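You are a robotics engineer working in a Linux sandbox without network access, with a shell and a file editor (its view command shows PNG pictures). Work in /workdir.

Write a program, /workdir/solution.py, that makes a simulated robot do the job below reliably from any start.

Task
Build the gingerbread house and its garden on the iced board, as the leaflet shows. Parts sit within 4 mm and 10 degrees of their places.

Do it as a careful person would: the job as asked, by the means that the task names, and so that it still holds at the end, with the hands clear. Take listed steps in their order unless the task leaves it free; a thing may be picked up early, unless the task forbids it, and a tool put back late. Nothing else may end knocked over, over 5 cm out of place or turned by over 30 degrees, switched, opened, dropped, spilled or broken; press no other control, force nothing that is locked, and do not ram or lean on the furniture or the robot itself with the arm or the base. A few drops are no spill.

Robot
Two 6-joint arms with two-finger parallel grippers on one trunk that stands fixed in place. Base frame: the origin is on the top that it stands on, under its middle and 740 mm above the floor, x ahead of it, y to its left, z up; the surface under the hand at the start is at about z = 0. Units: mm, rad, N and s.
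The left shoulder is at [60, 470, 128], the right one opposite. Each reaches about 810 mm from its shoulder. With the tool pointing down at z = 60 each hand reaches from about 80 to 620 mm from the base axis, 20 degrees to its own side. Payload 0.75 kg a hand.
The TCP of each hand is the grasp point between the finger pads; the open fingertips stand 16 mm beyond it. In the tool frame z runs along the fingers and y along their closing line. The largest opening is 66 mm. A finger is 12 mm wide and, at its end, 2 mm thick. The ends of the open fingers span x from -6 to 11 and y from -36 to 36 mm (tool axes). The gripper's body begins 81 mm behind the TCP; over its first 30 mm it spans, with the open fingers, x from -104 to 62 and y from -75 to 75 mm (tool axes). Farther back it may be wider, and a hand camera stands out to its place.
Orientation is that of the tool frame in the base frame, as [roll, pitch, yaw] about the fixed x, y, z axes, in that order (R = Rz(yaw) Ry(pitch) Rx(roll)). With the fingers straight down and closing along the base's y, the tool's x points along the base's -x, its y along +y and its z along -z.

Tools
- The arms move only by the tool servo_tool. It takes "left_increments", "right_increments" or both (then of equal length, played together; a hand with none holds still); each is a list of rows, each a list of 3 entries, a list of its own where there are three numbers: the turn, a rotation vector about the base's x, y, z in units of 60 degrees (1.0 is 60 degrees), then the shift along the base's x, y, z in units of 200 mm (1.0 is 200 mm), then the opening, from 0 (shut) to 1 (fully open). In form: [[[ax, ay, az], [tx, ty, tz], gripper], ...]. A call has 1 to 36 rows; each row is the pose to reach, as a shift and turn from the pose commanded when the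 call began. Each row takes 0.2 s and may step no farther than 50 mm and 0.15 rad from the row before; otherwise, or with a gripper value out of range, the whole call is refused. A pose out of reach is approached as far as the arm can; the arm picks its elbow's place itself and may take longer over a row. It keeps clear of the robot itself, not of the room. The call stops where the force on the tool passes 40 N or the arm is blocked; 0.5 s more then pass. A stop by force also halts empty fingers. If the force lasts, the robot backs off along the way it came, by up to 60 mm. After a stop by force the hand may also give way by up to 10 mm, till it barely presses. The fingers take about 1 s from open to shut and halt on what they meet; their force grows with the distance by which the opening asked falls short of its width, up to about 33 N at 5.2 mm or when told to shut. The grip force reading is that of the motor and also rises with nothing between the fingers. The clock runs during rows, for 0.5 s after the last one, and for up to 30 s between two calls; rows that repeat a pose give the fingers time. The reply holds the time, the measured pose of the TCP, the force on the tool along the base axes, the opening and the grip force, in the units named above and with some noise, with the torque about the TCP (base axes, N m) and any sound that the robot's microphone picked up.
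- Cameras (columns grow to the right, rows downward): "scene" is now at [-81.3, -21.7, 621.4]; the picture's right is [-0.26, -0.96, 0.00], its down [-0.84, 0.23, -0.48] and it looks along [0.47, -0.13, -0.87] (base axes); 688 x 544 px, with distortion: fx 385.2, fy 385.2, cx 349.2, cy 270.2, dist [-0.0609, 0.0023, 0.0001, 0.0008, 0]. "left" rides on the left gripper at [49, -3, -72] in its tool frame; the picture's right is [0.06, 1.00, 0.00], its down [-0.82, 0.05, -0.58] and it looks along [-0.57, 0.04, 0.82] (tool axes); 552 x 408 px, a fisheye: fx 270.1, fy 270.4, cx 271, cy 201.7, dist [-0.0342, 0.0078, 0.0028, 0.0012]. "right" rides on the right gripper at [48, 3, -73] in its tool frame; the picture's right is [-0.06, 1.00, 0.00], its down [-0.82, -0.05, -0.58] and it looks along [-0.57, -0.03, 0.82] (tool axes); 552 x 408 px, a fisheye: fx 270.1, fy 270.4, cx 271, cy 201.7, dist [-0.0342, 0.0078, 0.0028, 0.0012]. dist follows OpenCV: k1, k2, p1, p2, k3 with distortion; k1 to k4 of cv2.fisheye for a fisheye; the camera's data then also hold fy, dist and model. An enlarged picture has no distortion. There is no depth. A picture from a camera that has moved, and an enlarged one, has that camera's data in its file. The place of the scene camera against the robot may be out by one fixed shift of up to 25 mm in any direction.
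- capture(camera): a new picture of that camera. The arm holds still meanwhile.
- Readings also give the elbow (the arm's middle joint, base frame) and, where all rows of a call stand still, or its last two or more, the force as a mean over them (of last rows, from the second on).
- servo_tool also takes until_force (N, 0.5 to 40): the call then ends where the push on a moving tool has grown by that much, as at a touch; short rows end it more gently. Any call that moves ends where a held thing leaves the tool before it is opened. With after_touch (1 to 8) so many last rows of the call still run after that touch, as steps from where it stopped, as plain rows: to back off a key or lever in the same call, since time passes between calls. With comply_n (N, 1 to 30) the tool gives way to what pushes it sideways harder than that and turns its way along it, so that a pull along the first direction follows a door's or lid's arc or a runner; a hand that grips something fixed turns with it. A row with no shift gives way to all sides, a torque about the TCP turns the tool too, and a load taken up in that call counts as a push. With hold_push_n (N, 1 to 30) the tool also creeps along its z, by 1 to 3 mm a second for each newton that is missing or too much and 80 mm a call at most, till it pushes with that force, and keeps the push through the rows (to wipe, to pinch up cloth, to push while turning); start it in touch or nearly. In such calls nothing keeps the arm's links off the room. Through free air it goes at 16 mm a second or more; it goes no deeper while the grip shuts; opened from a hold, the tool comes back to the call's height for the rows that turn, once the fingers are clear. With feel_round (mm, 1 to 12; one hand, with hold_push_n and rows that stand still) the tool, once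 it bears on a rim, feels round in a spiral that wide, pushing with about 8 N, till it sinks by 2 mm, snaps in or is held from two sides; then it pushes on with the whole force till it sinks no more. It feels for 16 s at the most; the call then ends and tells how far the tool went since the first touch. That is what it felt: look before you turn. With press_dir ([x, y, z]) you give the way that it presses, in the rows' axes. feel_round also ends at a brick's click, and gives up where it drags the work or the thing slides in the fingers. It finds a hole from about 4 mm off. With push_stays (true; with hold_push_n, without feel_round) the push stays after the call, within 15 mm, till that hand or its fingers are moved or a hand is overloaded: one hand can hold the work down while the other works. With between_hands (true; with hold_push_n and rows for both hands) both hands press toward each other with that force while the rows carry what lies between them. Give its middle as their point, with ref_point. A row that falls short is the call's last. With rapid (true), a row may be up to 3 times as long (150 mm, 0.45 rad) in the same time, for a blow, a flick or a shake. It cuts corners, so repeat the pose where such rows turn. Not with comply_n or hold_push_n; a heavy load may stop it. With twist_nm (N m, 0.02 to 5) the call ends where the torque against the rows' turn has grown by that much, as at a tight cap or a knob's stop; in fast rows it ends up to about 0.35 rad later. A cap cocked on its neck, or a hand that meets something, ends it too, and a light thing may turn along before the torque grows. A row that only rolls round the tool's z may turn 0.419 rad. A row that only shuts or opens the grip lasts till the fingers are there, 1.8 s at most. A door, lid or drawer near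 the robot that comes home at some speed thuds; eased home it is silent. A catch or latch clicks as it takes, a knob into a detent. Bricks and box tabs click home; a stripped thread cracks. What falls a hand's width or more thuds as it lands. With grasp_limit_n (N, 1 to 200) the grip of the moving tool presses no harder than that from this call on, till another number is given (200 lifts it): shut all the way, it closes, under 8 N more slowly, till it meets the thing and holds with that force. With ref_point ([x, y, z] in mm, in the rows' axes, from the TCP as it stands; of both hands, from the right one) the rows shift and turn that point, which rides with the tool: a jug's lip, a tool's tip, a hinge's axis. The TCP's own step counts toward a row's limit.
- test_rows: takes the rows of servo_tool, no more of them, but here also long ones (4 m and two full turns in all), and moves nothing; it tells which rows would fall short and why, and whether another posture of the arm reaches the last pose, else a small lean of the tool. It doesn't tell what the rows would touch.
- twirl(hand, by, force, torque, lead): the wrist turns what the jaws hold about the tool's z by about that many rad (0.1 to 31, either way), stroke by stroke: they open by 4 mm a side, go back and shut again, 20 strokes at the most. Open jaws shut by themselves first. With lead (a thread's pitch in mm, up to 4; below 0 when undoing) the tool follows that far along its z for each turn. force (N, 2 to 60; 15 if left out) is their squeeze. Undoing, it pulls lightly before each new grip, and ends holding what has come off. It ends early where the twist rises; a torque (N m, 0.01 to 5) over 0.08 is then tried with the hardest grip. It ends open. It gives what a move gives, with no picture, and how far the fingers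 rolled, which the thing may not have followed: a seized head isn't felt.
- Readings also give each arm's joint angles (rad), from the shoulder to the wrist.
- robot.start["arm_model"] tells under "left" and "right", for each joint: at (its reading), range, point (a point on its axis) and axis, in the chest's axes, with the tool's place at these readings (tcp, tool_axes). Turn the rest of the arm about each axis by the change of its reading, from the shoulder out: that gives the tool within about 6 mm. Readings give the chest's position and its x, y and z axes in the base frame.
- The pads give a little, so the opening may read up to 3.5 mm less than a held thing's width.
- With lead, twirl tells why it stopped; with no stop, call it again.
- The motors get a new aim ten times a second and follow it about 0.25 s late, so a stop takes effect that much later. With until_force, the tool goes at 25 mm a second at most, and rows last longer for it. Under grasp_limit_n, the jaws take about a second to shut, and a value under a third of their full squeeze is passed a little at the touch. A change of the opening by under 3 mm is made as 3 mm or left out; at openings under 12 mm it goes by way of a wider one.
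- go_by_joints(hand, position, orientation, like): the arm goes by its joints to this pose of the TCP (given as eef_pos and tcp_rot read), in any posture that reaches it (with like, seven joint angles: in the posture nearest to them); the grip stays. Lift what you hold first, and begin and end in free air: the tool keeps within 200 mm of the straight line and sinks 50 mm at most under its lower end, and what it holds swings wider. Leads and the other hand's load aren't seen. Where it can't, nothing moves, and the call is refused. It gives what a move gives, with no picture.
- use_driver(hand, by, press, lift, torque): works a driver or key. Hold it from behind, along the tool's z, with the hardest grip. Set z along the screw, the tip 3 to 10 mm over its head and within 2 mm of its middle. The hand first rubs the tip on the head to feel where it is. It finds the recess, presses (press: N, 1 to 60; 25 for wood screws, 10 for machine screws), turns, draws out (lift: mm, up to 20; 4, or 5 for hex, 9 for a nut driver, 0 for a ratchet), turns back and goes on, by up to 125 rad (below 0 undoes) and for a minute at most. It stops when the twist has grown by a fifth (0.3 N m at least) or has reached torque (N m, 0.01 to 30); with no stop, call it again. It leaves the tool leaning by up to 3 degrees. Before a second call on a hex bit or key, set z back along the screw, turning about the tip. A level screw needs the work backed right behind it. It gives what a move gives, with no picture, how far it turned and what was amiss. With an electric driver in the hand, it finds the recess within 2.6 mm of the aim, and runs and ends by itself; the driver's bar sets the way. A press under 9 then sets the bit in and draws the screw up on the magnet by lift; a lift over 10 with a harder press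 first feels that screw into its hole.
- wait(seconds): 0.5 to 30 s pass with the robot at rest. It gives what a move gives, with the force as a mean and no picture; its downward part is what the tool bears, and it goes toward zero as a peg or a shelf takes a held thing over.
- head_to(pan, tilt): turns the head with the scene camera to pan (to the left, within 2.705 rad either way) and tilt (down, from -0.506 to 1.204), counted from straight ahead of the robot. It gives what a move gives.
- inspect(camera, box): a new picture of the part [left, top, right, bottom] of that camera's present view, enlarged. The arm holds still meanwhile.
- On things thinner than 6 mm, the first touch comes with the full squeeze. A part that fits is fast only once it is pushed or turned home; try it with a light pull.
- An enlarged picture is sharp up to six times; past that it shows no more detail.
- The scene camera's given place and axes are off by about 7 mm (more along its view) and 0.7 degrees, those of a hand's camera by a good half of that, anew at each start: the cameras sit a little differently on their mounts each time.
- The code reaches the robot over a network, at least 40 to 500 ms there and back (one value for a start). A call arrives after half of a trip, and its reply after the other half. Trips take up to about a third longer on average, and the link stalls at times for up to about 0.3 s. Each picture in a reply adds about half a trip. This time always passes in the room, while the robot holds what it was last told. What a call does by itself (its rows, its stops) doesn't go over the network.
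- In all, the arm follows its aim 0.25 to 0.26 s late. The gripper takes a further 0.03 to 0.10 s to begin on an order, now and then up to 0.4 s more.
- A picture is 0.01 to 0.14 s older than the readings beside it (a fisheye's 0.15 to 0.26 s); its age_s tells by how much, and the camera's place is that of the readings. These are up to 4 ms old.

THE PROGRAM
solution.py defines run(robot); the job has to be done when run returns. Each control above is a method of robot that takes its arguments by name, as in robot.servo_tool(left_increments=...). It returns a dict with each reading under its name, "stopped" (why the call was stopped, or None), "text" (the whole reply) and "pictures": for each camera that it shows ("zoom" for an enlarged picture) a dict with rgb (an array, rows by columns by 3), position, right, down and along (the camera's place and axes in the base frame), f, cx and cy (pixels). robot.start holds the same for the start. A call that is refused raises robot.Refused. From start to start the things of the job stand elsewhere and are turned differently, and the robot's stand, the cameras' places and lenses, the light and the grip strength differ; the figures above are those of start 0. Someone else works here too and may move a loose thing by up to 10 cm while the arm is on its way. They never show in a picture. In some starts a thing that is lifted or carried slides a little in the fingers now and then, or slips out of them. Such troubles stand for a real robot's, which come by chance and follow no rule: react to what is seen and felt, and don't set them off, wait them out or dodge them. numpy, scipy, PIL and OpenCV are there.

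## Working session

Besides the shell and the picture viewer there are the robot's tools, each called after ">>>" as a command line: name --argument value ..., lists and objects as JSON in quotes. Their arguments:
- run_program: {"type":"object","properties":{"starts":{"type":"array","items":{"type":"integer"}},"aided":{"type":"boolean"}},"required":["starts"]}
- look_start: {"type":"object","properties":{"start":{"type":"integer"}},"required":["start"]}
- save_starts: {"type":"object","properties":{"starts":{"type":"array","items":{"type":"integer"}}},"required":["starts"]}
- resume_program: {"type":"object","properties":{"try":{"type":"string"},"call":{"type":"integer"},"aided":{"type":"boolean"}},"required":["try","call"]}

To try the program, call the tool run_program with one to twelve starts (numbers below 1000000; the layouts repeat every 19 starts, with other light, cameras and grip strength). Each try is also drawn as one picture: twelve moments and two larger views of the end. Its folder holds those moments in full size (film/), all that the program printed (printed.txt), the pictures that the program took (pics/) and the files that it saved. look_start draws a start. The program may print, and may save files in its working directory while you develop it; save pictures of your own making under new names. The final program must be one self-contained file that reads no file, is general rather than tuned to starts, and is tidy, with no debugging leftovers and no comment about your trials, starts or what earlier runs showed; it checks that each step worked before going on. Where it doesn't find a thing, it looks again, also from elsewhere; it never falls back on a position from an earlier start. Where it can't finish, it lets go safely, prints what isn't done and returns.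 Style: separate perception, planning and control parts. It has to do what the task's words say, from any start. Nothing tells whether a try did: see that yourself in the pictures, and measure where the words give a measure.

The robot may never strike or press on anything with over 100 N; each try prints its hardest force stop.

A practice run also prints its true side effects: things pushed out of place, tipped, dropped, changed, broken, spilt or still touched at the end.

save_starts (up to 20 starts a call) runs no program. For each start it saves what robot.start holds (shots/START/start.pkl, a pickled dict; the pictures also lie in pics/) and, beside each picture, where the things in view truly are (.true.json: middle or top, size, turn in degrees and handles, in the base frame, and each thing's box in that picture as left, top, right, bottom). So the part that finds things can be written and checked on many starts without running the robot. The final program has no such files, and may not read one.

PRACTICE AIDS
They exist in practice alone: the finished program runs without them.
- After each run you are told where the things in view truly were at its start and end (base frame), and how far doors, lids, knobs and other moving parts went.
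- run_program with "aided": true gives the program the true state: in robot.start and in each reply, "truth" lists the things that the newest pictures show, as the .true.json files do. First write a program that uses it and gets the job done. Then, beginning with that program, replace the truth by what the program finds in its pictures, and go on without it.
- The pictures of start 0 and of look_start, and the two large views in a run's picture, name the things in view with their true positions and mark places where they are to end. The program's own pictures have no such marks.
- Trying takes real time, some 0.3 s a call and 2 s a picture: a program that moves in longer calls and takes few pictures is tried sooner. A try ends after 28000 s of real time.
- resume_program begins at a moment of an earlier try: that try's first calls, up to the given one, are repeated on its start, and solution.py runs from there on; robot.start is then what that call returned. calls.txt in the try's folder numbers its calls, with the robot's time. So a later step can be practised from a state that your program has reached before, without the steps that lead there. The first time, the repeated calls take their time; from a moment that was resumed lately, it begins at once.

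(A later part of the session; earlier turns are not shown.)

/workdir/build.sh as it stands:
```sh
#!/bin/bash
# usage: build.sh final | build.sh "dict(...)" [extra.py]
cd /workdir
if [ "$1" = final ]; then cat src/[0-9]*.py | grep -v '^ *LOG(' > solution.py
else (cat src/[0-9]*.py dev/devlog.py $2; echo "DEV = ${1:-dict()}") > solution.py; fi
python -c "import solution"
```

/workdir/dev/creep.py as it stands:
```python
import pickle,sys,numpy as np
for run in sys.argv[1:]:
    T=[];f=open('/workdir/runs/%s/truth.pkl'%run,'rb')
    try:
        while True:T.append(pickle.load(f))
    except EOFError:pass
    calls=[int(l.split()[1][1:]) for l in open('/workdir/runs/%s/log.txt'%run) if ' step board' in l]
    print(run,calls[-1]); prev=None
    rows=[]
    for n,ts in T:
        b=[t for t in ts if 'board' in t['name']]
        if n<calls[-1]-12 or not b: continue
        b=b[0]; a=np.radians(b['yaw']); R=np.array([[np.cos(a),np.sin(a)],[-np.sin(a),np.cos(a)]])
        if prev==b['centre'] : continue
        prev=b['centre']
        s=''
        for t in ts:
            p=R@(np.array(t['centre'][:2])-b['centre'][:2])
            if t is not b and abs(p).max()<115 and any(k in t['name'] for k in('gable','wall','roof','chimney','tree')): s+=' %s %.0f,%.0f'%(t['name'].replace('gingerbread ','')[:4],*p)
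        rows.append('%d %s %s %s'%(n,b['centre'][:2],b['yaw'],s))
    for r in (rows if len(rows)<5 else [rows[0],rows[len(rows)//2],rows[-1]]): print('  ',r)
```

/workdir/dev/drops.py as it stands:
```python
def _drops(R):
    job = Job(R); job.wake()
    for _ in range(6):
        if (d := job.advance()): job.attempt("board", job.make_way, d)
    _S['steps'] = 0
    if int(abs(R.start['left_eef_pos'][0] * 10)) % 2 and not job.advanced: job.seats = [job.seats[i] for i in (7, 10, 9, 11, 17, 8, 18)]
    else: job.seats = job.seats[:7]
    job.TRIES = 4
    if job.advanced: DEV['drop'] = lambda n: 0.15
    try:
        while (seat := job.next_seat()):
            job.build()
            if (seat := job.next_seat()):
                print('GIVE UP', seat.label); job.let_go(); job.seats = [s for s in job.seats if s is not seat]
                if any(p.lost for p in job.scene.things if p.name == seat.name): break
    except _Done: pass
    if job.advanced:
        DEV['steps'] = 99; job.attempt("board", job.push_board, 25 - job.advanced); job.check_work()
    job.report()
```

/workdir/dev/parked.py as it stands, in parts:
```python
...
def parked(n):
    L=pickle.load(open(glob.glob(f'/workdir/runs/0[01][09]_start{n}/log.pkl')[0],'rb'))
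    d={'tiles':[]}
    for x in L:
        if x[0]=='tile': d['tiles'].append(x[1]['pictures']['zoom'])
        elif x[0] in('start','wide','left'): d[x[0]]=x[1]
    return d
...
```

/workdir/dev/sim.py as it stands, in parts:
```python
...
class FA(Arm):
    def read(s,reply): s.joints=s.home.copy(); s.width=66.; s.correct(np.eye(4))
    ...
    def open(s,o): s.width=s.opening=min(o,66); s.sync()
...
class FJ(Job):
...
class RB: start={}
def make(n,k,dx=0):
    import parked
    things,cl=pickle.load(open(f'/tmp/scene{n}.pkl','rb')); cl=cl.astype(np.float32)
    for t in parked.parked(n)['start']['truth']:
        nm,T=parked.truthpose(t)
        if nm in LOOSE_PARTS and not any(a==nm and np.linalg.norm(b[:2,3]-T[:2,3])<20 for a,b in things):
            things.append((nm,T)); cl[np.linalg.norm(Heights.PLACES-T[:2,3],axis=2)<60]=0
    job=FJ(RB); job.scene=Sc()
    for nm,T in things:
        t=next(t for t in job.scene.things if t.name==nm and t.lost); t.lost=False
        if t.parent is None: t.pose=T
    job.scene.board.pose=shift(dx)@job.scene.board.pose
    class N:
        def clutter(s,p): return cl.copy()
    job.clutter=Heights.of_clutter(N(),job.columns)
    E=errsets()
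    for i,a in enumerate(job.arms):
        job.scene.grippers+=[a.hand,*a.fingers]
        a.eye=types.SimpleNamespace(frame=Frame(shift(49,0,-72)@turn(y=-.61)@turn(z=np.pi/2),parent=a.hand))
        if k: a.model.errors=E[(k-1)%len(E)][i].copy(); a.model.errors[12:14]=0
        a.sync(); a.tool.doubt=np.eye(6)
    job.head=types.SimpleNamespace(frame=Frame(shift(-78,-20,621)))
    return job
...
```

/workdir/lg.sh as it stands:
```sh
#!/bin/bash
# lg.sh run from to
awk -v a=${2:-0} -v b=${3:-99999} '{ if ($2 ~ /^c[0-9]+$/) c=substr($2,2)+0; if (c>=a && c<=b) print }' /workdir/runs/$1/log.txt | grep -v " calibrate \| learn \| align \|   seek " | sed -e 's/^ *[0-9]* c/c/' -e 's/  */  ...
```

```bash
cd /workdir/dev && python - <<'EOF'
s=open('sim.py').read()
i=s.index("    for t in parked.parked(n)"); j=s.index("    job=FJ(RB)")
s=s[:i]+s[j:]
s=s.replace("    import parked\n","")
open('sim.py','w').write(s)
EOF
(python sim.py 2:1 5:3 & python sim.py 9:2  & wait) 2>&1 | tail -20 | cut -c1-600
```

```text
2:1 x219 40s s:Rt0.0 yg:Rt0.0 rg:Rt0.0 slide(0.4 right) gg:R2.1 slide(0.2 left) slide(0.0 right) 
9:2 x234 50s s:Rt0.0 rg:Lt0.0 yg:Rt0.0 slide(0.4 right) w:Lh3.3 t:Rh3.2 rg:Lt2.7 slide(0.0 left) slide(0.0 right) 
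5:3 x391 21s t:Rh3.2 
```

```bash
cd /workdir && ./build.sh "dict(run=_drops,drop=lambda n:0.4,steps=15)" dev/drops.py
```

```text
(no output)
```

>>> run_program --starts '[56,57,58,59,60,61,62,63,64,65]' --aided true

```text
start 56: the program ran to its end; ended at 651 s after 393 calls; force stops 0; side effects: none; picture: runs/025_start56/film.png
truly, at the start (base frame, mm): iced cake board middle [364.0, -38.0, 11.0], turned -90.0 degrees; window gable middle [468.0, 225.0, 62.0], turned -87.0 degrees; door gable middle [426.0, 223.0, 62.0], turned -87.0 degrees; gingerbread wall middle [342.0, 219.0, 40.0], turned -87.0 degrees; gingerbread wall middle [384.0, 221.0, 40.0], turned -87.0 degrees; gingerbread roof middle [94.0, 118.0, 10.0], turned 172.0 degrees; gingerbread roof middle [262.0, 359.0, 10.0], turned -116.0 degrees; gingerbread chimney middle [556.0, 262.0, 20.0], turned -13.0 degrees; gingerbread tree middle [439.0, -243.0, 50.0], turned -91.0 degrees; gingerbread tree middle [481.0, -243.0, 50.0], turned -91.0 degrees; gingerbread man middle [397.0, -242.0, 44.0], turned -91.0 degrees; sugar snowman middle [129.0, -270.0, 24.0], turned 116.0 degrees; gingerbread fence middle [313.0, -240.0, 29.0], turned -91.0 degrees; gingerbread fence middle [355.0, -241.0, 29.0], turned -91.0 degrees; red gumdrop middle [200.0, -42.0, 9.0], turned 23.0 degrees; red gumdrop middle [208.0, -181.0, 9.0], turned -113.0 degrees
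truly, at the end (base frame, mm): iced cake board middle [364.0, -38.0, 11.0], turned -90.0 degrees; window gable middle [457.0, -40.0, 66.0], turned -90.0 degrees; door gable middle [370.0, -39.0, 66.0], turned -91.0 degrees; gingerbread wall middle [413.0, 5.0, 44.0], turned 0.0 degrees; gingerbread wall middle [413.0, -83.0, 44.0], turned 0.0 degrees; gingerbread roof middle [414.0, -79.0, 98.0], turned -90.0 degrees; gingerbread roof middle [413.0, 0.0, 98.0], turned -90.0 degrees; gingerbread chimney middle [415.0, -40.0, 135.0], turned -90.0 degrees; gingerbread tree middle [438.0, -244.0, 50.0], turned -91.0 degrees; gingerbread tree middle [480.0, -245.0, 50.0], turned -90.0 degrees; gingerbread man middle [396.0, -243.0, 44.0], turned -91.0 degrees; sugar snowman middle [129.0, -270.0, 24.0], turned 116.0 degrees; gingerbread fence middle [312.0, -242.0, 29.0], turned -91.0 degrees; gingerbread fence middle [354.0, -243.0, 29.0], turned -91.0 degrees; red gumdrop middle [200.0, -42.0, 9.0], turned 23.0 degrees; red gumdrop middle [208.0, -181.0, 9.0], turned -113.0 degrees
right wall: a move was stopped: dropped for a test
door gable: a move was stopped: dropped for a test
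right roof: the roof didn't stay
The house and its garden are built.
real 991 s, robot calls 777 s, cpu 147 s

start 57: the program crashed; ended at 318 s after 160 calls; force stops 0; side effects: ginger back is still touched; picture: runs/025_start57/film.png
truly, at the start (base frame, mm): iced cake board middle [342.0, -131.0, 11.0], turned 87.0 degrees; window gable middle [492.0, 106.0, 62.0], turned -94.0 degrees; door gable middle [450.0, 109.0, 62.0], turned -94.0 degrees; gingerbread wall middle [366.0, 115.0, 40.0], turned -94.0 degrees; gingerbread wall middle [408.0, 112.0, 40.0], turned -94.0 degrees; gingerbread roof middle [263.0, 96.0, 10.0], turned -104.0 degrees; gingerbread roof middle [193.0, 260.0, 10.0], turned -89.0 degrees; gingerbread chimney middle [97.0, 31.0, 20.0], turned 159.0 degrees; gingerbread tree middle [432.0, -332.0, 50.0], turned -95.0 degrees; gingerbread tree middle [474.0, -335.0, 50.0], turned -95.0 degrees; gingerbread man middle [390.0, -328.0, 44.0], turned -95.0 degrees; sugar snowman middle [138.0, -251.0, 24.0], turned -139.0 degrees; gingerbread fence middle [307.0, -321.0, 29.0], turned -95.0 degrees; gingerbread fence middle [349.0, -325.0, 29.0], turned -95.0 degrees; red gumdrop middle [212.0, -531.0, 9.0], turned -11.0 degrees; red gumdrop middle [179.0, -83.0, 9.0], turned -99.0 degrees
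truly, at the end (base frame, mm): iced cake board middle [342.0, -131.0, 11.0], turned 87.0 degrees; window gable middle [322.0, -441.0, 208.0], turned -136.0 degrees; door gable middle [450.0, 109.0, 62.0], turned -94.0 degrees; gingerbread wall middle [366.0, 115.0, 40.0], turned -94.0 degrees; gingerbread wall middle [408.0, 112.0, 40.0], turned -94.0 degrees; gingerbread roof middle [263.0, 96.0, 10.0], turned -104.0 degrees; gingerbread roof middle [193.0, 260.0, 10.0], turned -89.0 degrees; gingerbread chimney middle [97.0, 31.0, 20.0], turned 159.0 degrees; gingerbread tree middle [432.0, -332.0, 50.0], turned -95.0 degrees; gingerbread tree middle [474.0, -335.0, 50.0], turned -95.0 degrees; gingerbread man middle [390.0, -328.0, 44.0], turned -95.0 degrees; sugar snowman middle [138.0, -251.0, 24.0], turned -139.0 degrees; gingerbread fence middle [307.0, -321.0, 29.0], turned -95.0 degrees; gingerbread fence middle [349.0, -325.0, 29.0], turned -95.0 degrees; red gumdrop middle [212.0, -531.0, 9.0], turned -11.0 degrees; red gumdrop middle [148.0, -88.0, 9.0], turned -133.0 degrees
window gable: a move was stopped: dropped for a test
window gable: the fingers missed the window gable
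window gable: the window gable isn't seen in the fingers
window gable: the window gable isn't seen in the fingers
GIVE UP window gable
window gable: the window gable can't be brought there
window gable: the window gable can't be brought there
real 521 s, robot calls 359 s, cpu 97 s
Traceback (most recent call last):
  File "solution.py", line 2426, in run
    else: DEV.get('run', _run)(R)
          ~~~~~~~~~~~~~~~~~~~~^^^
  File "solution.py", line 2443, in _drops
    print('GIVE UP', seat.label); job.let_go(); job.seats = [s for s in job.seats if s is not seat]
                                  ~~~~~~~~~~^^
  File "solution.py", line 2286, in let_go
    self.lay_down(arm)
    ~~~~~~~~~~~~~^^^^^
  File "solution.py", line 2145, in lay_down
    plan = planner.direct({arm: arm.held}, planner.free_poses(part.name, TOOL_DOWN @ part.pose), "top")
  File "solution.py", line 1504, in direct
    totals = grasps.costs + self.costs(arm, goals, grasps)
                            ~~~~~~~~~~^^^^^^^^^^^^^^^^^^^^
  File "solution.py", line 1458, in costs
    lifted[..., :3, 3] += np.array([way_out(pose) for pose in poses])[:, None] * grasps.lifts[:, None]
ValueError: non-broadcastable output operand with shape (0,1,3) doesn't match the broadcast shape (0,0,3)

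start 58: the program ran to its end; ended at 508 s after 318 calls; force stops 0; side effects: none; picture: runs/025_start58/film.png
truly, at the start (base frame, mm): iced cake board middle [398.0, -47.0, 11.0], turned -90.0 degrees; window gable middle [483.0, 204.0, 62.0], turned -78.0 degrees; door gable middle [442.0, 195.0, 62.0], turned -78.0 degrees; gingerbread wall middle [360.0, 177.0, 40.0], turned -78.0 degrees; gingerbread wall middle [401.0, 186.0, 40.0], turned -78.0 degrees; gingerbread roof middle [191.0, -132.0, 10.0], turned 154.0 degrees; gingerbread roof middle [181.0, 314.0, 10.0], turned -61.0 degrees; gingerbread chimney middle [121.0, 200.0, 20.0], turned -14.0 degrees; gingerbread tree middle [433.0, -241.0, 50.0], turned -88.0 degrees; gingerbread tree middle [475.0, -240.0, 50.0], turned -88.0 degrees; gingerbread man middle [391.0, -242.0, 44.0], turned -88.0 degrees; sugar snowman middle [266.0, -324.0, 24.0], turned -36.0 degrees; gingerbread fence middle [307.0, -245.0, 29.0], turned -88.0 degrees; gingerbread fence middle [349.0, -244.0, 29.0], turned -88.0 degrees; red gumdrop middle [138.0, -349.0, 9.0], turned -56.0 degrees; red gumdrop middle [214.0, 50.0, 9.0], turned 180.0 degrees
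truly, at the end (base frame, mm): iced cake board middle [398.0, -47.0, 11.0], turned -90.0 degrees; window gable middle [483.0, 204.0, 62.0], turned -78.0 degrees; door gable middle [442.0, 195.0, 62.0], turned -78.0 degrees; gingerbread wall middle [360.0, 177.0, 40.0], turned -78.0 degrees; gingerbread wall middle [401.0, 186.0, 40.0], turned -78.0 degrees; gingerbread roof middle [191.0, -132.0, 10.0], turned 154.0 degrees; gingerbread roof middle [181.0, 314.0, 10.0], turned -61.0 degrees; gingerbread chimney middle [121.0, 200.0, 20.0], turned -14.0 degrees; gingerbread tree middle [449.0, 55.0, 54.0], turned 90.0 degrees; gingerbread tree middle [449.0, -147.0, 54.0], turned -90.0 degrees; gingerbread man middle [357.0, 41.0, 48.0], turned 90.0 degrees; sugar snowman middle [356.0, -135.0, 38.0], turned -51.0 degrees; gingerbread fence middle [304.0, 40.0, 33.0], turned 90.0 degrees; gingerbread fence middle [304.0, -135.0, 33.0], turned -90.0 degrees; red gumdrop middle [138.0, -349.0, 9.0], turned -56.0 degrees; red gumdrop middle [373.0, -22.0, 23.0], turned -30.0 degrees
snowman: a move was stopped: dropped for a test
left red gumdrop: a move was stopped: dropped for a test
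The house and its garden are built.
real 718 s, robot calls 579 s, cpu 82 s

start 59: the program ran to its end; ended at 696 s after 402 calls; force stops 0; side effects: none; picture: runs/025_start59/film.png
truly, at the start (base frame, mm): iced cake board middle [194.0, -145.0, 11.0], turned -93.0 degrees; window gable middle [463.0, 84.0, 62.0], turned -84.0 degrees; door gable middle [422.0, 79.0, 62.0], turned -84.0 degrees; gingerbread wall middle [338.0, 70.0, 40.0], turned -84.0 degrees; gingerbread wall middle [380.0, 75.0, 40.0], turned -84.0 degrees; gingerbread roof middle [413.0, 237.0, 10.0], turned -5.0 degrees; gingerbread roof middle [78.0, 129.0, 10.0], turned -86.0 degrees; gingerbread chimney middle [293.0, 258.0, 20.0], turned -70.0 degrees; gingerbread tree middle [459.0, -352.0, 50.0], turned -96.0 degrees; gingerbread tree middle [501.0, -356.0, 50.0], turned -96.0 degrees; gingerbread man middle [418.0, -347.0, 44.0], turned -96.0 degrees; sugar snowman middle [436.0, -206.0, 24.0], turned 97.0 degrees; gingerbread fence middle [334.0, -338.0, 29.0], turned -96.0 degrees; gingerbread fence middle [376.0, -343.0, 29.0], turned -96.0 degrees; red gumdrop middle [182.0, -319.0, 9.0], turned -10.0 degrees; red gumdrop middle [422.0, -58.0, 9.0], turned -92.0 degrees
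truly, at the end (base frame, mm): iced cake board middle [218.0, -146.0, 11.0], turned -93.0 degrees; window gable middle [311.0, -151.0, 66.0], turned -93.0 degrees; door gable middle [225.0, -147.0, 66.0], turned -93.0 degrees; gingerbread wall middle [270.0, -106.0, 44.0], turned 177.0 degrees; gingerbread wall middle [265.0, -192.0, 44.0], turned 177.0 degrees; gingerbread roof middle [270.0, -110.0, 98.0], turned -93.0 degrees; gingerbread roof middle [266.0, -189.0, 98.0], turned 87.0 degrees; gingerbread chimney middle [267.0, -149.0, 135.0], turned 87.0 degrees; gingerbread tree middle [459.0, -352.0, 50.0], turned -96.0 degrees; gingerbread tree middle [501.0, -356.0, 50.0], turned -96.0 degrees; gingerbread man middle [418.0, -347.0, 44.0], turned -96.0 degrees; sugar snowman middle [262.0, 50.0, 24.0], turned 92.0 degrees; gingerbread fence middle [334.0, -338.0, 29.0], turned -96.0 degrees; gingerbread fence middle [376.0, -343.0, 29.0], turned -96.0 degrees; red gumdrop middle [182.0, -319.0, 9.0], turned -10.0 degrees; red gumdrop middle [230.0, 80.0, 9.0], turned -92.0 degrees
board: a move was stopped: dropped for a test
right wall: a move was stopped: dropped for a test
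The house and its garden are built.
real 974 s, robot calls 794 s, cpu 113 s

start 60: the program ran to its end; ended at 720 s after 336 calls; force stops 0; side effects: none; picture: runs/025_start60/film.png
truly, at the start (base frame, mm): iced cake board middle [391.0, -45.0, 11.0], turned -89.0 degrees; window gable middle [491.0, 224.0, 62.0], turned -97.0 degrees; door gable middle [449.0, 230.0, 62.0], turned -97.0 degrees; gingerbread wall middle [366.0, 240.0, 40.0], turned -97.0 degrees; gingerbread wall middle [407.0, 235.0, 40.0], turned -97.0 degrees; gingerbread roof middle [376.0, 380.0, 10.0], turned 107.0 degrees; gingerbread roof middle [199.0, 347.0, 10.0], turned 160.0 degrees; gingerbread chimney middle [591.0, 287.0, 20.0], turned -115.0 degrees; gingerbread tree middle [462.0, -269.0, 50.0], turned -89.0 degrees; gingerbread tree middle [504.0, -268.0, 50.0], turned -89.0 degrees; gingerbread man middle [420.0, -270.0, 44.0], turned -89.0 degrees; sugar snowman middle [219.0, -222.0, 24.0], turned -90.0 degrees; gingerbread fence middle [336.0, -271.0, 29.0], turned -89.0 degrees; gingerbread fence middle [378.0, -271.0, 29.0], turned -89.0 degrees; red gumdrop middle [153.0, -86.0, 9.0], turned 67.0 degrees; red gumdrop middle [200.0, -392.0, 9.0], turned 78.0 degrees
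truly, at the end (base frame, mm): iced cake board middle [391.0, -45.0, 11.0], turned -89.0 degrees; window gable middle [489.0, 224.0, 62.0], turned -97.0 degrees; door gable middle [397.0, -45.0, 66.0], turned 91.0 degrees; gingerbread wall middle [440.0, -8.0, 44.0], turned 1.0 degrees; gingerbread wall middle [408.0, 237.0, 40.0], turned -98.0 degrees; gingerbread roof middle [376.0, 380.0, 10.0], turned 107.0 degrees; gingerbread roof middle [479.0, 72.0, 28.0], turned -28.0 degrees; gingerbread chimney middle [591.0, 287.0, 20.0], turned -115.0 degrees; gingerbread tree middle [462.0, -269.0, 50.0], turned -89.0 degrees; gingerbread tree middle [504.0, -268.0, 50.0], turned -89.0 degrees; gingerbread man middle [420.0, -270.0, 44.0], turned -89.0 degrees; sugar snowman middle [219.0, -222.0, 24.0], turned -90.0 degrees; gingerbread fence middle [336.0, -271.0, 29.0], turned -89.0 degrees; gingerbread fence middle [378.0, -271.0, 29.0], turned -89.0 degrees; red gumdrop middle [153.0, -86.0, 9.0], turned 67.0 degrees; red gumdrop middle [200.0, -392.0, 9.0], turned 78.0 degrees
window gable: a move was stopped: dropped for a test
window gable: the window gable can't be brought there
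window gable: the window gable can't be brought there
window gable: the window gable can't be brought there
GIVE UP window gable
right wall: a move was stopped: dropped for a test
right wall: the wall can't be brought there
right wall: the wall can't be brought there
right wall: the wall can't be brought there
GIVE UP right wall
door gable: a move was stopped: dropped for a test
door gable: the door gable didn't go home
left roof: the roof didn't stay
left roof: the board isn't where it was
Not done: left wall, left roof, right roof, chimney
real 1073 s, robot calls 797 s, cpu 184 s

start 61: the program ran to its end; ended at 660 s after 346 calls; force stops 0; side effects: none; picture: runs/025_start61/film.png
truly, at the start (base frame, mm): iced cake board middle [358.0, -37.0, 11.0], turned -89.0 degrees; window gable middle [490.0, 249.0, 62.0], turned -76.0 degrees; door gable middle [449.0, 239.0, 62.0], turned -76.0 degrees; gingerbread wall middle [367.0, 219.0, 40.0], turned -76.0 degrees; gingerbread wall middle [408.0, 229.0, 40.0], turned -76.0 degrees; gingerbread roof middle [128.0, 112.0, 10.0], turned -178.0 degrees; gingerbread roof middle [136.0, 300.0, 10.0], turned 150.0 degrees; gingerbread chimney middle [295.0, 199.0, 20.0], turned 0.0 degrees; gingerbread tree middle [460.0, -235.0, 50.0], turned -90.0 degrees; gingerbread tree middle [502.0, -235.0, 50.0], turned -90.0 degrees; gingerbread man middle [418.0, -235.0, 44.0], turned -90.0 degrees; sugar snowman middle [152.0, -325.0, 24.0], turned 146.0 degrees; gingerbread fence middle [334.0, -235.0, 29.0], turned -90.0 degrees; gingerbread fence middle [376.0, -235.0, 29.0], turned -90.0 degrees; red gumdrop middle [389.0, -391.0, 9.0], turned -17.0 degrees; red gumdrop middle [426.0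, -330.0, 9.0], turned 17.0 degrees
truly, at the end (base frame, mm): iced cake board middle [358.0, -37.0, 11.0], turned -89.0 degrees; window gable middle [490.0, 249.0, 62.0], turned -76.0 degrees; door gable middle [449.0, 239.0, 62.0], turned -76.0 degrees; gingerbread wall middle [367.0, 219.0, 40.0], turned -76.0 degrees; gingerbread wall middle [408.0, 229.0, 40.0], turned -76.0 degrees; gingerbread roof middle [128.0, 112.0, 10.0], turned -178.0 degrees; gingerbread roof middle [136.0, 300.0, 10.0], turned 150.0 degrees; gingerbread chimney middle [295.0, 199.0, 20.0], turned 0.0 degrees; gingerbread tree middle [409.0, -138.0, 54.0], turned 91.0 degrees; gingerbread tree middle [406.0, 64.0, 54.0], turned -90.0 degrees; gingerbread man middle [314.0, 51.0, 48.0], turned 91.0 degrees; sugar snowman middle [317.0, -126.0, 38.0], turned -66.0 degrees; gingerbread fence middle [263.0, 51.0, 33.0], turned -89.0 degrees; gingerbread fence middle [266.0, -126.0, 33.0], turned 91.0 degrees; red gumdrop middle [389.0, -391.0, 9.0], turned -17.0 degrees; red gumdrop middle [331.0, -12.0, 23.0], turned 65.0 degrees
left tree: a move was stopped: dropped for a test
left tree: a move was stopped: dropped for a test
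The house and its garden are built.
real 915 s, robot calls 734 s, cpu 110 s

start 62: the program ran to its end; ended at 680 s after 361 calls; force stops 0; side effects: none; picture: runs/025_start62/film.png
truly, at the start (base frame, mm): iced cake board middle [391.0, -83.0, 11.0], turned -87.0 degrees; window gable middle [488.0, 159.0, 62.0], turned -82.0 degrees; door gable middle [446.0, 153.0, 62.0], turned -82.0 degrees; gingerbread wall middle [363.0, 141.0, 40.0], turned -82.0 degrees; gingerbread wall middle [404.0, 147.0, 40.0], turned -82.0 degrees; gingerbread roof middle [150.0, 84.0, 10.0], turned -174.0 degrees; gingerbread roof middle [381.0, 317.0, 10.0], turned 14.0 degrees; gingerbread chimney middle [275.0, 141.0, 20.0], turned 140.0 degrees; gingerbread tree middle [431.0, -287.0, 50.0], turned -92.0 degrees; gingerbread tree middle [473.0, -289.0, 50.0], turned -92.0 degrees; gingerbread man middle [390.0, -285.0, 44.0], turned -92.0 degrees; sugar snowman middle [308.0, -381.0, 24.0], turned -6.0 degrees; gingerbread fence middle [306.0, -282.0, 29.0], turned -92.0 degrees; gingerbread fence middle [348.0, -283.0, 29.0], turned -92.0 degrees; red gumdrop middle [199.0, -24.0, 9.0], turned 21.0 degrees; red gumdrop middle [226.0, -74.0, 9.0], turned -62.0 degrees
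truly, at the end (base frame, mm): iced cake board middle [391.0, -83.0, 11.0], turned -87.0 degrees; window gable middle [484.0, -78.0, 66.0], turned 93.0 degrees; door gable middle [397.0, -82.0, 66.0], turned -87.0 degrees; gingerbread wall middle [438.0, -38.0, 44.0], turned -177.0 degrees; gingerbread wall middle [443.0, -124.0, 44.0], turned -177.0 degrees; gingerbread roof middle [443.0, -119.0, 98.0], turned -87.0 degrees; gingerbread roof middle [438.0, -40.0, 98.0], turned 93.0 degrees; gingerbread chimney middle [439.0, -80.0, 135.0], turned 93.0 degrees; gingerbread tree middle [431.0, -287.0, 50.0], turned -92.0 degrees; gingerbread tree middle [473.0, -289.0, 50.0], turned -92.0 degrees; gingerbread man middle [390.0, -285.0, 44.0], turned -92.0 degrees; sugar snowman middle [308.0, -381.0, 24.0], turned -6.0 degrees; gingerbread fence middle [306.0, -282.0, 29.0], turned -92.0 degrees; gingerbread fence middle [348.0, -283.0, 29.0], turned -92.0 degrees; red gumdrop middle [199.0, -24.0, 9.0], turned 21.0 degrees; red gumdrop middle [226.0, -74.0, 9.0], turned -62.0 degrees
window gable: a move was stopped: dropped for a test
right wall: the wall has slid in the fingers
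left roof: a move was stopped: dropped for a test
chimney: a move was stopped: dropped for a test
The house and its garden are built.
real 922 s, robot calls 727 s, cpu 120 s

start 63: the program ran to its end; ended at 492 s after 286 calls; force stops 0; side effects: none; picture: runs/025_start63/film.png
truly, at the start (base frame, mm): iced cake board middle [376.0, -37.0, 11.0], turned -86.0 degrees; window gable middle [452.0, 223.0, 62.0], turned -101.0 degrees; door gable middle [411.0, 231.0, 62.0], turned -101.0 degrees; gingerbread wall middle [328.0, 246.0, 40.0], turned -101.0 degrees; gingerbread wall middle [370.0, 238.0, 40.0], turned -101.0 degrees; gingerbread roof middle [125.0, 68.0, 10.0], turned 96.0 degrees; gingerbread roof middle [222.0, 318.0, 10.0], turned -15.0 degrees; gingerbread chimney middle [478.0, 357.0, 20.0], turned 60.0 degrees; gingerbread tree middle [460.0, -235.0, 50.0], turned -90.0 degrees; gingerbread tree middle [502.0, -235.0, 50.0], turned -90.0 degrees; gingerbread man middle [418.0, -235.0, 44.0], turned -90.0 degrees; sugar snowman middle [154.0, -144.0, 24.0], turned -167.0 degrees; gingerbread fence middle [334.0, -235.0, 29.0], turned -90.0 degrees; gingerbread fence middle [376.0, -235.0, 29.0], turned -90.0 degrees; red gumdrop middle [134.0, -316.0, 9.0], turned -133.0 degrees; red gumdrop middle [213.0, -107.0, 9.0], turned -100.0 degrees
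truly, at the end (base frame, mm): iced cake board middle [376.0, -37.0, 11.0], turned -86.0 degrees; window gable middle [452.0, 223.0, 62.0], turned -101.0 degrees; door gable middle [411.0, 231.0, 62.0], turned -101.0 degrees; gingerbread wall middle [328.0, 246.0, 40.0], turned -101.0 degrees; gingerbread wall middle [370.0, 238.0, 40.0], turned -101.0 degrees; gingerbread roof middle [125.0, 68.0, 10.0], turned 96.0 degrees; gingerbread roof middle [222.0, 318.0, 10.0], turned -15.0 degrees; gingerbread chimney middle [478.0, 357.0, 20.0], turned 60.0 degrees; gingerbread tree middle [419.0, 67.0, 54.0], turned 94.0 degrees; gingerbread tree middle [432.0, -135.0, 54.0], turned -87.0 degrees; gingerbread man middle [329.0, 48.0, 48.0], turned 94.0 degrees; sugar snowman middle [341.0, -127.0, 38.0], turned 80.0 degrees; gingerbread fence middle [288.0, -131.0, 33.0], turned 94.0 degrees; gingerbread fence middle [276.0, 45.0, 33.0], turned 95.0 degrees; red gumdrop middle [134.0, -316.0, 9.0], turned -133.0 degrees; red gumdrop middle [349.0, -13.0, 23.0], turned -133.0 degrees
left tree: the tree didn't go home
The house and its garden are built.
real 740 s, robot calls 604 s, cpu 83 s

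start 64: the program ran to its end; ended at 630 s after 363 calls; force stops 0; side effects: none; picture: runs/025_start64/film.png
truly, at the start (base frame, mm): iced cake board middle [369.0, 20.0, 11.0], turned -93.0 degrees; window gable middle [414.0, 292.0, 62.0], turned -73.0 degrees; door gable middle [373.0, 281.0, 62.0], turned -73.0 degrees; gingerbread wall middle [293.0, 257.0, 40.0], turned -73.0 degrees; gingerbread wall middle [333.0, 269.0, 40.0], turned -73.0 degrees; gingerbread roof middle [130.0, 97.0, 10.0], turned -4.0 degrees; gingerbread roof middle [76.0, 247.0, 10.0], turned -31.0 degrees; gingerbread chimney middle [266.0, 457.0, 20.0], turned 19.0 degrees; gingerbread tree middle [406.0, -216.0, 50.0], turned -95.0 degrees; gingerbread tree middle [448.0, -220.0, 50.0], turned -95.0 degrees; gingerbread man middle [364.0, -213.0, 44.0], turned -95.0 degrees; sugar snowman middle [114.0, -42.0, 24.0], turned -115.0 degrees; gingerbread fence middle [281.0, -206.0, 29.0], turned -95.0 degrees; gingerbread fence middle [323.0, -209.0, 29.0], turned -95.0 degrees; red gumdrop middle [217.0, -131.0, 9.0], turned 85.0 degrees; red gumdrop middle [331.0, -337.0, 9.0], turned -45.0 degrees
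truly, at the end (base frame, mm): iced cake board middle [369.0, 20.0, 11.0], turned -93.0 degrees; window gable middle [463.0, 16.0, 66.0], turned -94.0 degrees; door gable middle [375.0, 20.0, 66.0], turned 87.0 degrees; gingerbread wall middle [424.0, 60.0, 44.0], turned 176.0 degrees; gingerbread wall middle [284.0, 344.0, 3.0], turned -165.0 degrees; gingerbread roof middle [421.0, 57.0, 98.0], turned 87.0 degrees; gingerbread roof middle [418.0, -22.0, 98.0], turned 87.0 degrees; gingerbread chimney middle [420.0, 18.0, 135.0], turned -93.0 degrees; gingerbread tree middle [406.0, -216.0, 50.0], turned -95.0 degrees; gingerbread tree middle [448.0, -220.0, 50.0], turned -95.0 degrees; gingerbread man middle [364.0, -213.0, 44.0], turned -95.0 degrees; sugar snowman middle [114.0, -42.0, 24.0], turned -115.0 degrees; gingerbread fence middle [281.0, -206.0, 29.0], turned -95.0 degrees; gingerbread fence middle [323.0, -209.0, 29.0], turned -95.0 degrees; red gumdrop middle [217.0, -131.0, 9.0], turned 85.0 degrees; red gumdrop middle [331.0, -337.0, 9.0], turned -45.0 degrees
right wall: a move was stopped: dropped for a test
right wall: the wall can't be brought there
right wall: the wall can't be brought there
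right wall: the wall can't be brought there
GIVE UP right wall
left roof: a move was stopped: dropped for a test
right roof: a move was stopped: dropped for a test
The house and its garden are built.
real 947 s, robot calls 722 s, cpu 131 s

start 65: the program ran to its end; ended at 735 s after 337 calls; force stops 0; side effects: ginger tree0 is still touched; picture: runs/025_start65/film.png
truly, at the start (base frame, mm): iced cake board middle [368.0, -37.0, 11.0], turned -92.0 degrees; window gable middle [484.0, 223.0, 62.0], turned -82.0 degrees; door gable middle [442.0, 217.0, 62.0], turned -82.0 degrees; gingerbread wall middle [359.0, 206.0, 40.0], turned -82.0 degrees; gingerbread wall middle [401.0, 212.0, 40.0], turned -82.0 degrees; gingerbread roof middle [241.0, 166.0, 10.0], turned -79.0 degrees; gingerbread roof middle [199.0, 359.0, 10.0], turned 155.0 degrees; gingerbread chimney middle [391.0, 369.0, 20.0], turned 159.0 degrees; gingerbread tree middle [395.0, -242.0, 50.0], turned -90.0 degrees; gingerbread tree middle [437.0, -242.0, 50.0], turned -90.0 degrees; gingerbread man middle [353.0, -242.0, 44.0], turned -90.0 degrees; sugar snowman middle [399.0, -379.0, 24.0], turned 116.0 degrees; gingerbread fence middle [269.0, -242.0, 29.0], turned -90.0 degrees; gingerbread fence middle [311.0, -242.0, 29.0], turned -90.0 degrees; red gumdrop middle [207.0, 59.0, 9.0], turned -149.0 degrees; red gumdrop middle [178.0, -113.0, 9.0], turned 76.0 degrees
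truly, at the end (base frame, mm): iced cake board middle [368.0, -37.0, 11.0], turned -92.0 degrees; window gable middle [484.0, 223.0, 62.0], turned -82.0 degrees; door gable middle [442.0, 217.0, 62.0], turned -82.0 degrees; gingerbread wall middle [359.0, 206.0, 40.0], turned -82.0 degrees; gingerbread wall middle [401.0, 212.0, 40.0], turned -82.0 degrees; gingerbread roof middle [241.0, 166.0, 10.0], turned -79.0 degrees; gingerbread roof middle [199.0, 359.0, 10.0], turned 155.0 degrees; gingerbread chimney middle [391.0, 369.0, 20.0], turned 159.0 degrees; gingerbread tree middle [280.0, 475.0, 249.0], turned -4.0 degrees; gingerbread tree middle [422.0, 63.0, 54.0], turned 89.0 degrees; gingerbread man middle [328.0, -225.0, 39.0], turned -93.0 degrees; sugar snowman middle [385.0, -379.0, 12.0], turned 163.0 degrees; gingerbread fence middle [277.0, 55.0, 33.0], turned 89.0 degrees; gingerbread fence middle [308.0, -242.0, 29.0], turned -90.0 degrees; red gumdrop middle [136.0, 4.0, 9.0], turned -77.0 degrees; red gumdrop middle [344.0, -9.0, 23.0], turned 9.0 degrees
left tree: a move was stopped: dropped for a test
left tree: the tree didn't go home
man: a move was stopped: dropped for a test
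man: the man isn't where it was
man: the man isn't where it was
man: the man isn't where it was
GIVE UP man
snowman: a move was stopped: dropped for a test
snowman: the snowman can't be brought there
snowman: the snowman can't be brought there
snowman: the snowman can't be brought there
GIVE UP snowman
left red gumdrop: a move was stopped: dropped for a test
Not done: right tree, right fence
real 982 s, robot calls 772 s, cpu 119 s
```

```bash
cd /workdir; python dev/creep.py 025_start59; ./lg.sh 025_start57 88 160 190 | grep -v "examine\|settle"; echo; ./lg.sh 025_start65 95 337 170 | grep -v "examine\|settle\| board \|agreement\|confirm\|lowered" | head -70
```

```text
025_start59 379
   367 [291.0, -149.0] -93.0  wind 1,93 door 1,7 wall -43,50 wall 43,49 roof -39,50 roof 40,50 chim -1,51
   390 [218.0, -146.0] -93.0  wind 0,93 door 1,7 wall -43,50 wall 43,50 roof -39,50 roof 40,50 chim 0,50
c90 locate window gable True [-0. -1. 0. -0.5 -0. -0.1] corr [-0.2 -0.1 0.3 0. -0. 0.] #38 126/129 ERR [-0.1 -0.5 -1.1] tilt 0/0
c92 gripped window gable 5.90 6.80 [-2.3 -0.1 2.5 -0.1 -0.2 -0.1]
c95 DROP window gable at [245.8, -112.5, 125.3]
 PRINT window gable: a move was stopped: dropped for a test
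c99 agreement board 0.33 0.84
c100 confirm board True [-0.1 0.1 -0.1 0. -0. -0.] #39 621/738
c100 step window gable
c106 study window gable [-0.2 1.5 0.1 2.1 0.2 -1.1] [286.1 -116.2 34.2 1.5 -1.4 -0.9] #41 561/579 | 402/405 ERR [0.2 -4.2 -1.1] tilt 109/110
c108 plan window gable right hand 6.35 [66.1 15.9 46.7 1.6 -0.3 -0.3] 30
c109 confirm window gable True [0.1 -1. 0. -1.2 -0.2 0.7] #42 565/581
c112 locate window gable True [-1.4 4.2 0.5 2.7 0.2 -0.3] corr [0.7 0.3 0.8 -0. 0.2 -0.] #43 145/153 ERR [-1.2 -2.4 -0.6] tilt 110/110
c114 gripped window gable 10.40 15.50 [0.7 0.9 1.1 -0.1 0. -0.]
 PRINT window gable: the fingers missed the window gable
c118 agreement window gable 0.74 0.91
c119 confirm window gable False [-11.9 3.7 14.7 -1.2 8.3 -3.5] #44 96/554
c119 step window gable
c125 study window gable [-0.4 1.7 0.3 0.9 0.2 -0.7] [267.9 -103.4 25.9 1.5 -1.2 -0.8] #46 536/565 | 400/410 ERR [0.5 -4.2 -0.8] tilt 104/105
c127 plan window gable right hand 5.98 [66.1 15.9 46.7 1.6 -0.3 -0.3] 30
c128 confirm window gable True [0.1 -1.2 -0.1 -0.9 -0.1 0.7] #47 536/561
c131 locate window gable True [-2. 4.3 0. 2.4 0.1 -0.4] corr [0.7 0.3 1. -0.1 0.2 -0.] #48 131/140 ERR [-1.5 -2.6 -0.9] tilt 106/105
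c133 gripped window gable 12.00 15.50 [-1. 2.1 1.9 -0.1 -0.1 -0.4]
c138 locate window gable False [-1.1 0.2 1.3 0.2 1.1 -0.2] corr [1. -0.5 0.2 0. -0. -0.1] #49 1/50 | 6/297 22/22 11/21 ERR [-11.4 31. -29.3] tilt 46/39
 PRINT window gable: the window gable isn't seen in the fingers
c140 agreement red gumdrop -0.00 0.91
c141 confirm red gumdrop False [0. 0. 0. 0. 0. 0.] #50 0/45
c142 step window gable
c146 locate window gable False [1.7 25.2 -0. -0. -0. -14.3] corr [0.3 0.3 0.9 -0.1 0.1 -0.1] #52 2/48 | 19/71 44/50 55/55 ERR [-24. 52. -30.5] tilt 46/39
 PRINT window gable: the window gable isn't seen in the fingers
 PRINT GIVE UP window gable
c148 step window gable
c152 locate window gable True [10. 20.3 -0. -0.2 -0. -1.] corr [0.3 0.2 0.8 -0.1 0.2 -0.1] #53 4/45 | 38/47 47/51 53/55 ERR [-2.7 51.2 -29.8] tilt 46/39
 PRINT window gable: the window gable can't be brought there
c154 step window gable
c158 locate window gable True [7.5 18.6 -0.1 -0.5 0. -0.6] corr [0.1 0.2 0.8 -0.1 0.2 -0.1] #54 0/16 | 37/63 39/45 53/55 ERR [4.7 71.2 -29.] tilt 45/38
 PRINT window gable: the window gable can't be brought there
Traceback (most recent call last):
 File "solution.py", line 2426, in run
 else: DEV.get('run', _run)(R)
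 ~~~~~~~~~~~~~~~~~~~~^^^
 File "solution.py", line 2443, in _drops
 print('GIVE UP', seat.label); job.let_go(); job.seats = [s for s in job.seats if s is not seat]
 ~~~~~~~~~~^^
 File "solution.py", line 2286, in let_go
 self.lay_down(arm)
 ~~~~~~~~~~~~~^^^^^
 File "solution.py", line 2145, in lay_down
 plan = planner.direct({arm: arm.held}, planner.free_poses(part.name, TOOL_DOWN @ part.pose), "top")
 File "solution.py", line 1504, in direct
 totals = grasps.costs + self.costs(arm, goals, grasps)
 ~~~~~~~~~~^^^^^^^^^^^^^^^^^^^^
 File "solution.py", line 1458, in costs
 lifted[..., :3, 3] += np.array([way_out(pose) for pose in poses])[:, None] * grasps.lifts[:, None]
ValueError: non-broadcastable output operand with shape (0,1,3) doesn't match the broadcast shape (0,0,3)

 PRINT real 521 s, robot calls 359 s, cpu 97 s

c95 step left tree
c101 study tree [0.2 2.1 1.3 0.2 -0.1 0.4] [414.8 -122.7 23. 1. -1.4 -1.] #36 340/343 | 296/334 ERR [0.6 -1.8 -0.7] tilt 92/92
c103 plan tree right seat 0.27 [-3.9 0. 68.8 0. 2.6 0.] 35
c107 locate tree True [-0.5 -1.6 0.1 -0.8 -0. -0.9] corr [0.3 0.3 0.7 -0.1 0. 0.] #38 176/183 ERR [1.2 -2.2 -0.8] tilt 1/0
c109 gripped tree 5.70 6.80 [-0.1 1. 2. 0.1 -0.2 0.2]
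c115 locate tree True [-0.2 -0.7 -0.3 -0.5 0.5 -0.1] corr [0.9 0.1 1.7 0.1 -0.1 0.] #40 82/90 | 293/298 1/1 44/44 ERR [-0.7 -0.6 -0.9] tilt 1/0
c119 locate tree True [-0.1 0.1 -0. 0.1 0.1 -0.] corr [0.8 1.1 0.5 0. -0.2 -0.] #42 84/88 | 267/273 0/0 39/39 ERR [-0.5 -0.2 -0.2] tilt 0/1
 PRINT left tree: the tree didn't go home
c123 step left tree
c127 locate tree True [0.4 -0.4 0.1 -0.2 -0.3 -0.7] corr [0.4 -1.5 1.3 0.2 0.1 0.2] #43 63/76 | 397/417 44/45 80/80 ERR [0.6 -1.7 -1.2] tilt 46/46
c127 plan tree right seat 1.75 [-3.3 0.2 67.3 -0. 2.6 0.] 35
c131 locate tree True [-0.4 0.4 0.1 0.2 0.2 0.6] corr [0.8 0.9 1. 0. -0.1 0.] #45 71/77 | 276/280 1/1 43/43 ERR [-0.6 -0.9 -0.8] tilt 0/1
c135 locate tree True [-0.1 0.1 -0. 0.1 0.1 0.1] corr [0.7 1.1 0.9 0.1 -0.2 0.] #47 79/85 | 262/268 0/0 38/39 ERR [-0.6 -0.5 -0.2] tilt 0/1
c142 locate tree True [-0.2 -0.4 0.4 -0.3 0.1 -0.] corr [0.6 0.6 1. -0.1 -0.1 0.1] #49 174/182 | 279/287 8/8 46/46 ERR [-1. -0.2 -0.9] tilt 0/0
c142 placed tree [-0.2 -0.4 0.4 -0.3 0.1 -0.]
c145 step man
c145 plan man right seat 0.03 [-5.2 -0. 65.3 3.1 0. 0.3] 30
c149 locate man True [-0.7 -0.3 -0. 0.1 -0.1 -0.1] corr [0.1 -0. -0.1 0. -0. 0.] #52 127/133 ERR [0.4 -1.7 -0.4] tilt 0/0
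c151 gripped man 6.20 6.80 [-0.3 -0.1 0.9 0.1 0. 0.]
c154 DROP man at [361.4, -200.7, 114.8]
 PRINT man: a move was stopped: dropped for a test
c158 step man
c164 study man [1. 0.2 -0.5 -0. -1. -0.4] [316.7 -213.1 70.5 1.8 -2.3 0.7] #54 66/113 | 15/188 ERR [0.9 3.2 -2.5] tilt 151/55
c166 plan man right hand 6.99 [-0. -13.8 33.7 -0.9 -0.9 -1.4] 30
c170 locate man False [0. -0.4 -0.3 0. -0.8 -0.] corr [0.1 0. 0.2 -0. 0. 0.] #56 14/144 ERR [0.1 2.4 -2.2] tilt 151/55
 PRINT man: the man isn't where it was
c172 step man
c176 study man [1. 0.4 -1.1 -0.1 -1. -0.3] [316.5 -213.1 70.9 1.8 -2.3 0.7] #57 66/112 | 14/186 ERR [1. 3.3 -3.] tilt 151/55
c178 plan man right hand 7.75 [-0. -15.9 39.4 -0.9 0.9 1.4] 30
c182 locate man False [-1.3 0.5 -0.5 -0.6 1.8 0.5] corr [-0.1 0. -0.1 -0. -0. -0.] #59 15/117 ERR [0.5 3.8 -2.2] tilt 149/55
 PRINT man: the man isn't where it was
c184 step man
c188 study man [1. 0.2 -0.6 -0.1 -1.1 -0.4] [316.8 -213.2 70.4 1.8 -2.3 0.7] #60 69/114 | 12/194 ERR [0.9 3.1 -2.4] tilt 151/55
c190 plan man right hand 8.32 [-0. -13.8 33.7 -0.9 -0.9 -1.4] 30
c194 locate man False [0.3 -0.6 -0.3 0.3 -1.3 0.1] corr [0.1 0. 0.3 -0. -0. 0.] #62 14/145 ERR [0. 2.1 -2.1] tilt 151/55
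 PRINT man: the man isn't where it was
 PRINT GIVE UP man
c196 step snowman
c196 plan snowman right seat 0.04 [0. 5.6 26.1 2.1 -2.1 0.2] 45
c200 locate snowman True [-0.7 0.9 -0. -0. -0. -1.] corr [0.1 -0.1 -0. -0. -0. -0.] #64 173/173 ERR [-2.7 0.4 -0.4] tilt 0/0
c202 gripped snowman 24.30 25 [-0.5 -0.4 1.5 0. 0.1 -0.]
c205 DROP snowman at [397.6, -297.4, 67.6]
 PRINT snowman: a move was stopped: dropped for a test
c213 step snowman
c219 study snowman [-0.3 0.5 -0. 4.7 4. 1.9] [389.8 -361.6 13.2 1.6 -0.3 -0.2] #70 83/121 | 153/179 ERR [-2. -0.6 1.3] tilt 95/95
 PRINT snowman: the snowman can't be brought there
c223 step snowman
c227 study snowman [-0.6 0.7 -0.1 2.1 1.7 0.3] [389.9 -361.6 13.1 1.6 -0.3 -0.2] #72 83/122 | 151/178 ERR [-1.9 -0.7 1.3] tilt 95/95
 PRINT snowman: the snowman can't be brought there
c230 step snowman
c234 study snowman [-0.4 0.5 -0.2 0.1 0.1 0.5] [389.5 -361.3 13.6 1.6 -0.3 -0.2] #73 83/122 | 128/163 ERR [-2.3 -0.2 1.1] tilt 95/95
 PRINT snowman: the snowman can't be brought there
 PRINT GIVE UP snowman
c237 step left red gumdrop
c237 plan red gumdrop left seat 0.04 [-0.2 -0.2 23.5 2.8 1.2 -0.3] 30
c241 locate red gumdrop True [-0.3 -1.1 0. -0. -0. -0.7] corr [0.2 -0.1 0.1 0. 0. -0.] #75 87/87 ERR [0.5 -0.9 -0.7] tilt 0/0
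c243 gripped red gumdrop 15.90 17.80 [0.3 -1.5 0.2 0.1 0. -0.]
c246 DROP red gumdrop at [261.5, 18.7, 66.6]
 PRINT left red gumdrop: a move was stopped: dropped for a test
c251 step left red gumdrop
c255 study red gumdrop [-1.2 -0. 1.6 -2.3 6.9 -0.3] [134.2 0.2 1.6 -0.1 0.1 0.3] #77 41/52 | 35/57 ERR [-0.1 1.2 0.9] tilt 7/92
c257 plan red gumdrop right seat 0.04 [4.9 -2.8 22.2 -0.8 -2.8 -0.1] 30
c261 locate red gumdrop True [0.2 0.4 0. 0. 0. -0.9] corr [-0.1 -0.1 0.1 0. -0. -0.] #79 85/85 ERR [-0.5 0.7 -0.7] tilt 0/0
c263 gripped red gumdrop 16.20 17.80 [-0.4 0.3 1.4 -0. 0. 0.1]
c268 locate red gumdrop True [-0.2 -0.1 0.7 0.6 1.8 -0.5] corr [0.3 -0.1 0.4 -0.1 -0.2 -0.] #81 67/67 | 13/13 13/13 0/0 ERR [0.7 -0.3 0.8] tilt 1/0
c272 locate red gumdrop True [-0.1 0.1 0. 0.5 0.4 -0.4] corr [-0.1 -0.3 0.6 -0.1 -0.1 -0.] #83 60/60 | 11/11 9/9 0/0 ERR [0.2 -0.6 0.9] tilt 1/2
c279 locate red gumdrop True [-0.1 1.2 1.4 0.1 0.5 -0.3] corr [0.1 0.2 0.3 -0.1 -0.2 -0.] #85 100/103 | 23/26 32/32 0/0 ERR [0.4 -0.1 -0.3] tilt 0/0
c279 placed red gumdrop [-0.1 1.2 1.4 0.1 0.5 -0.3]
c282 step left fence
c282 plan fence right seat 0.05 [-3. -0. 29.5 3.1 0. 0.] 30
```

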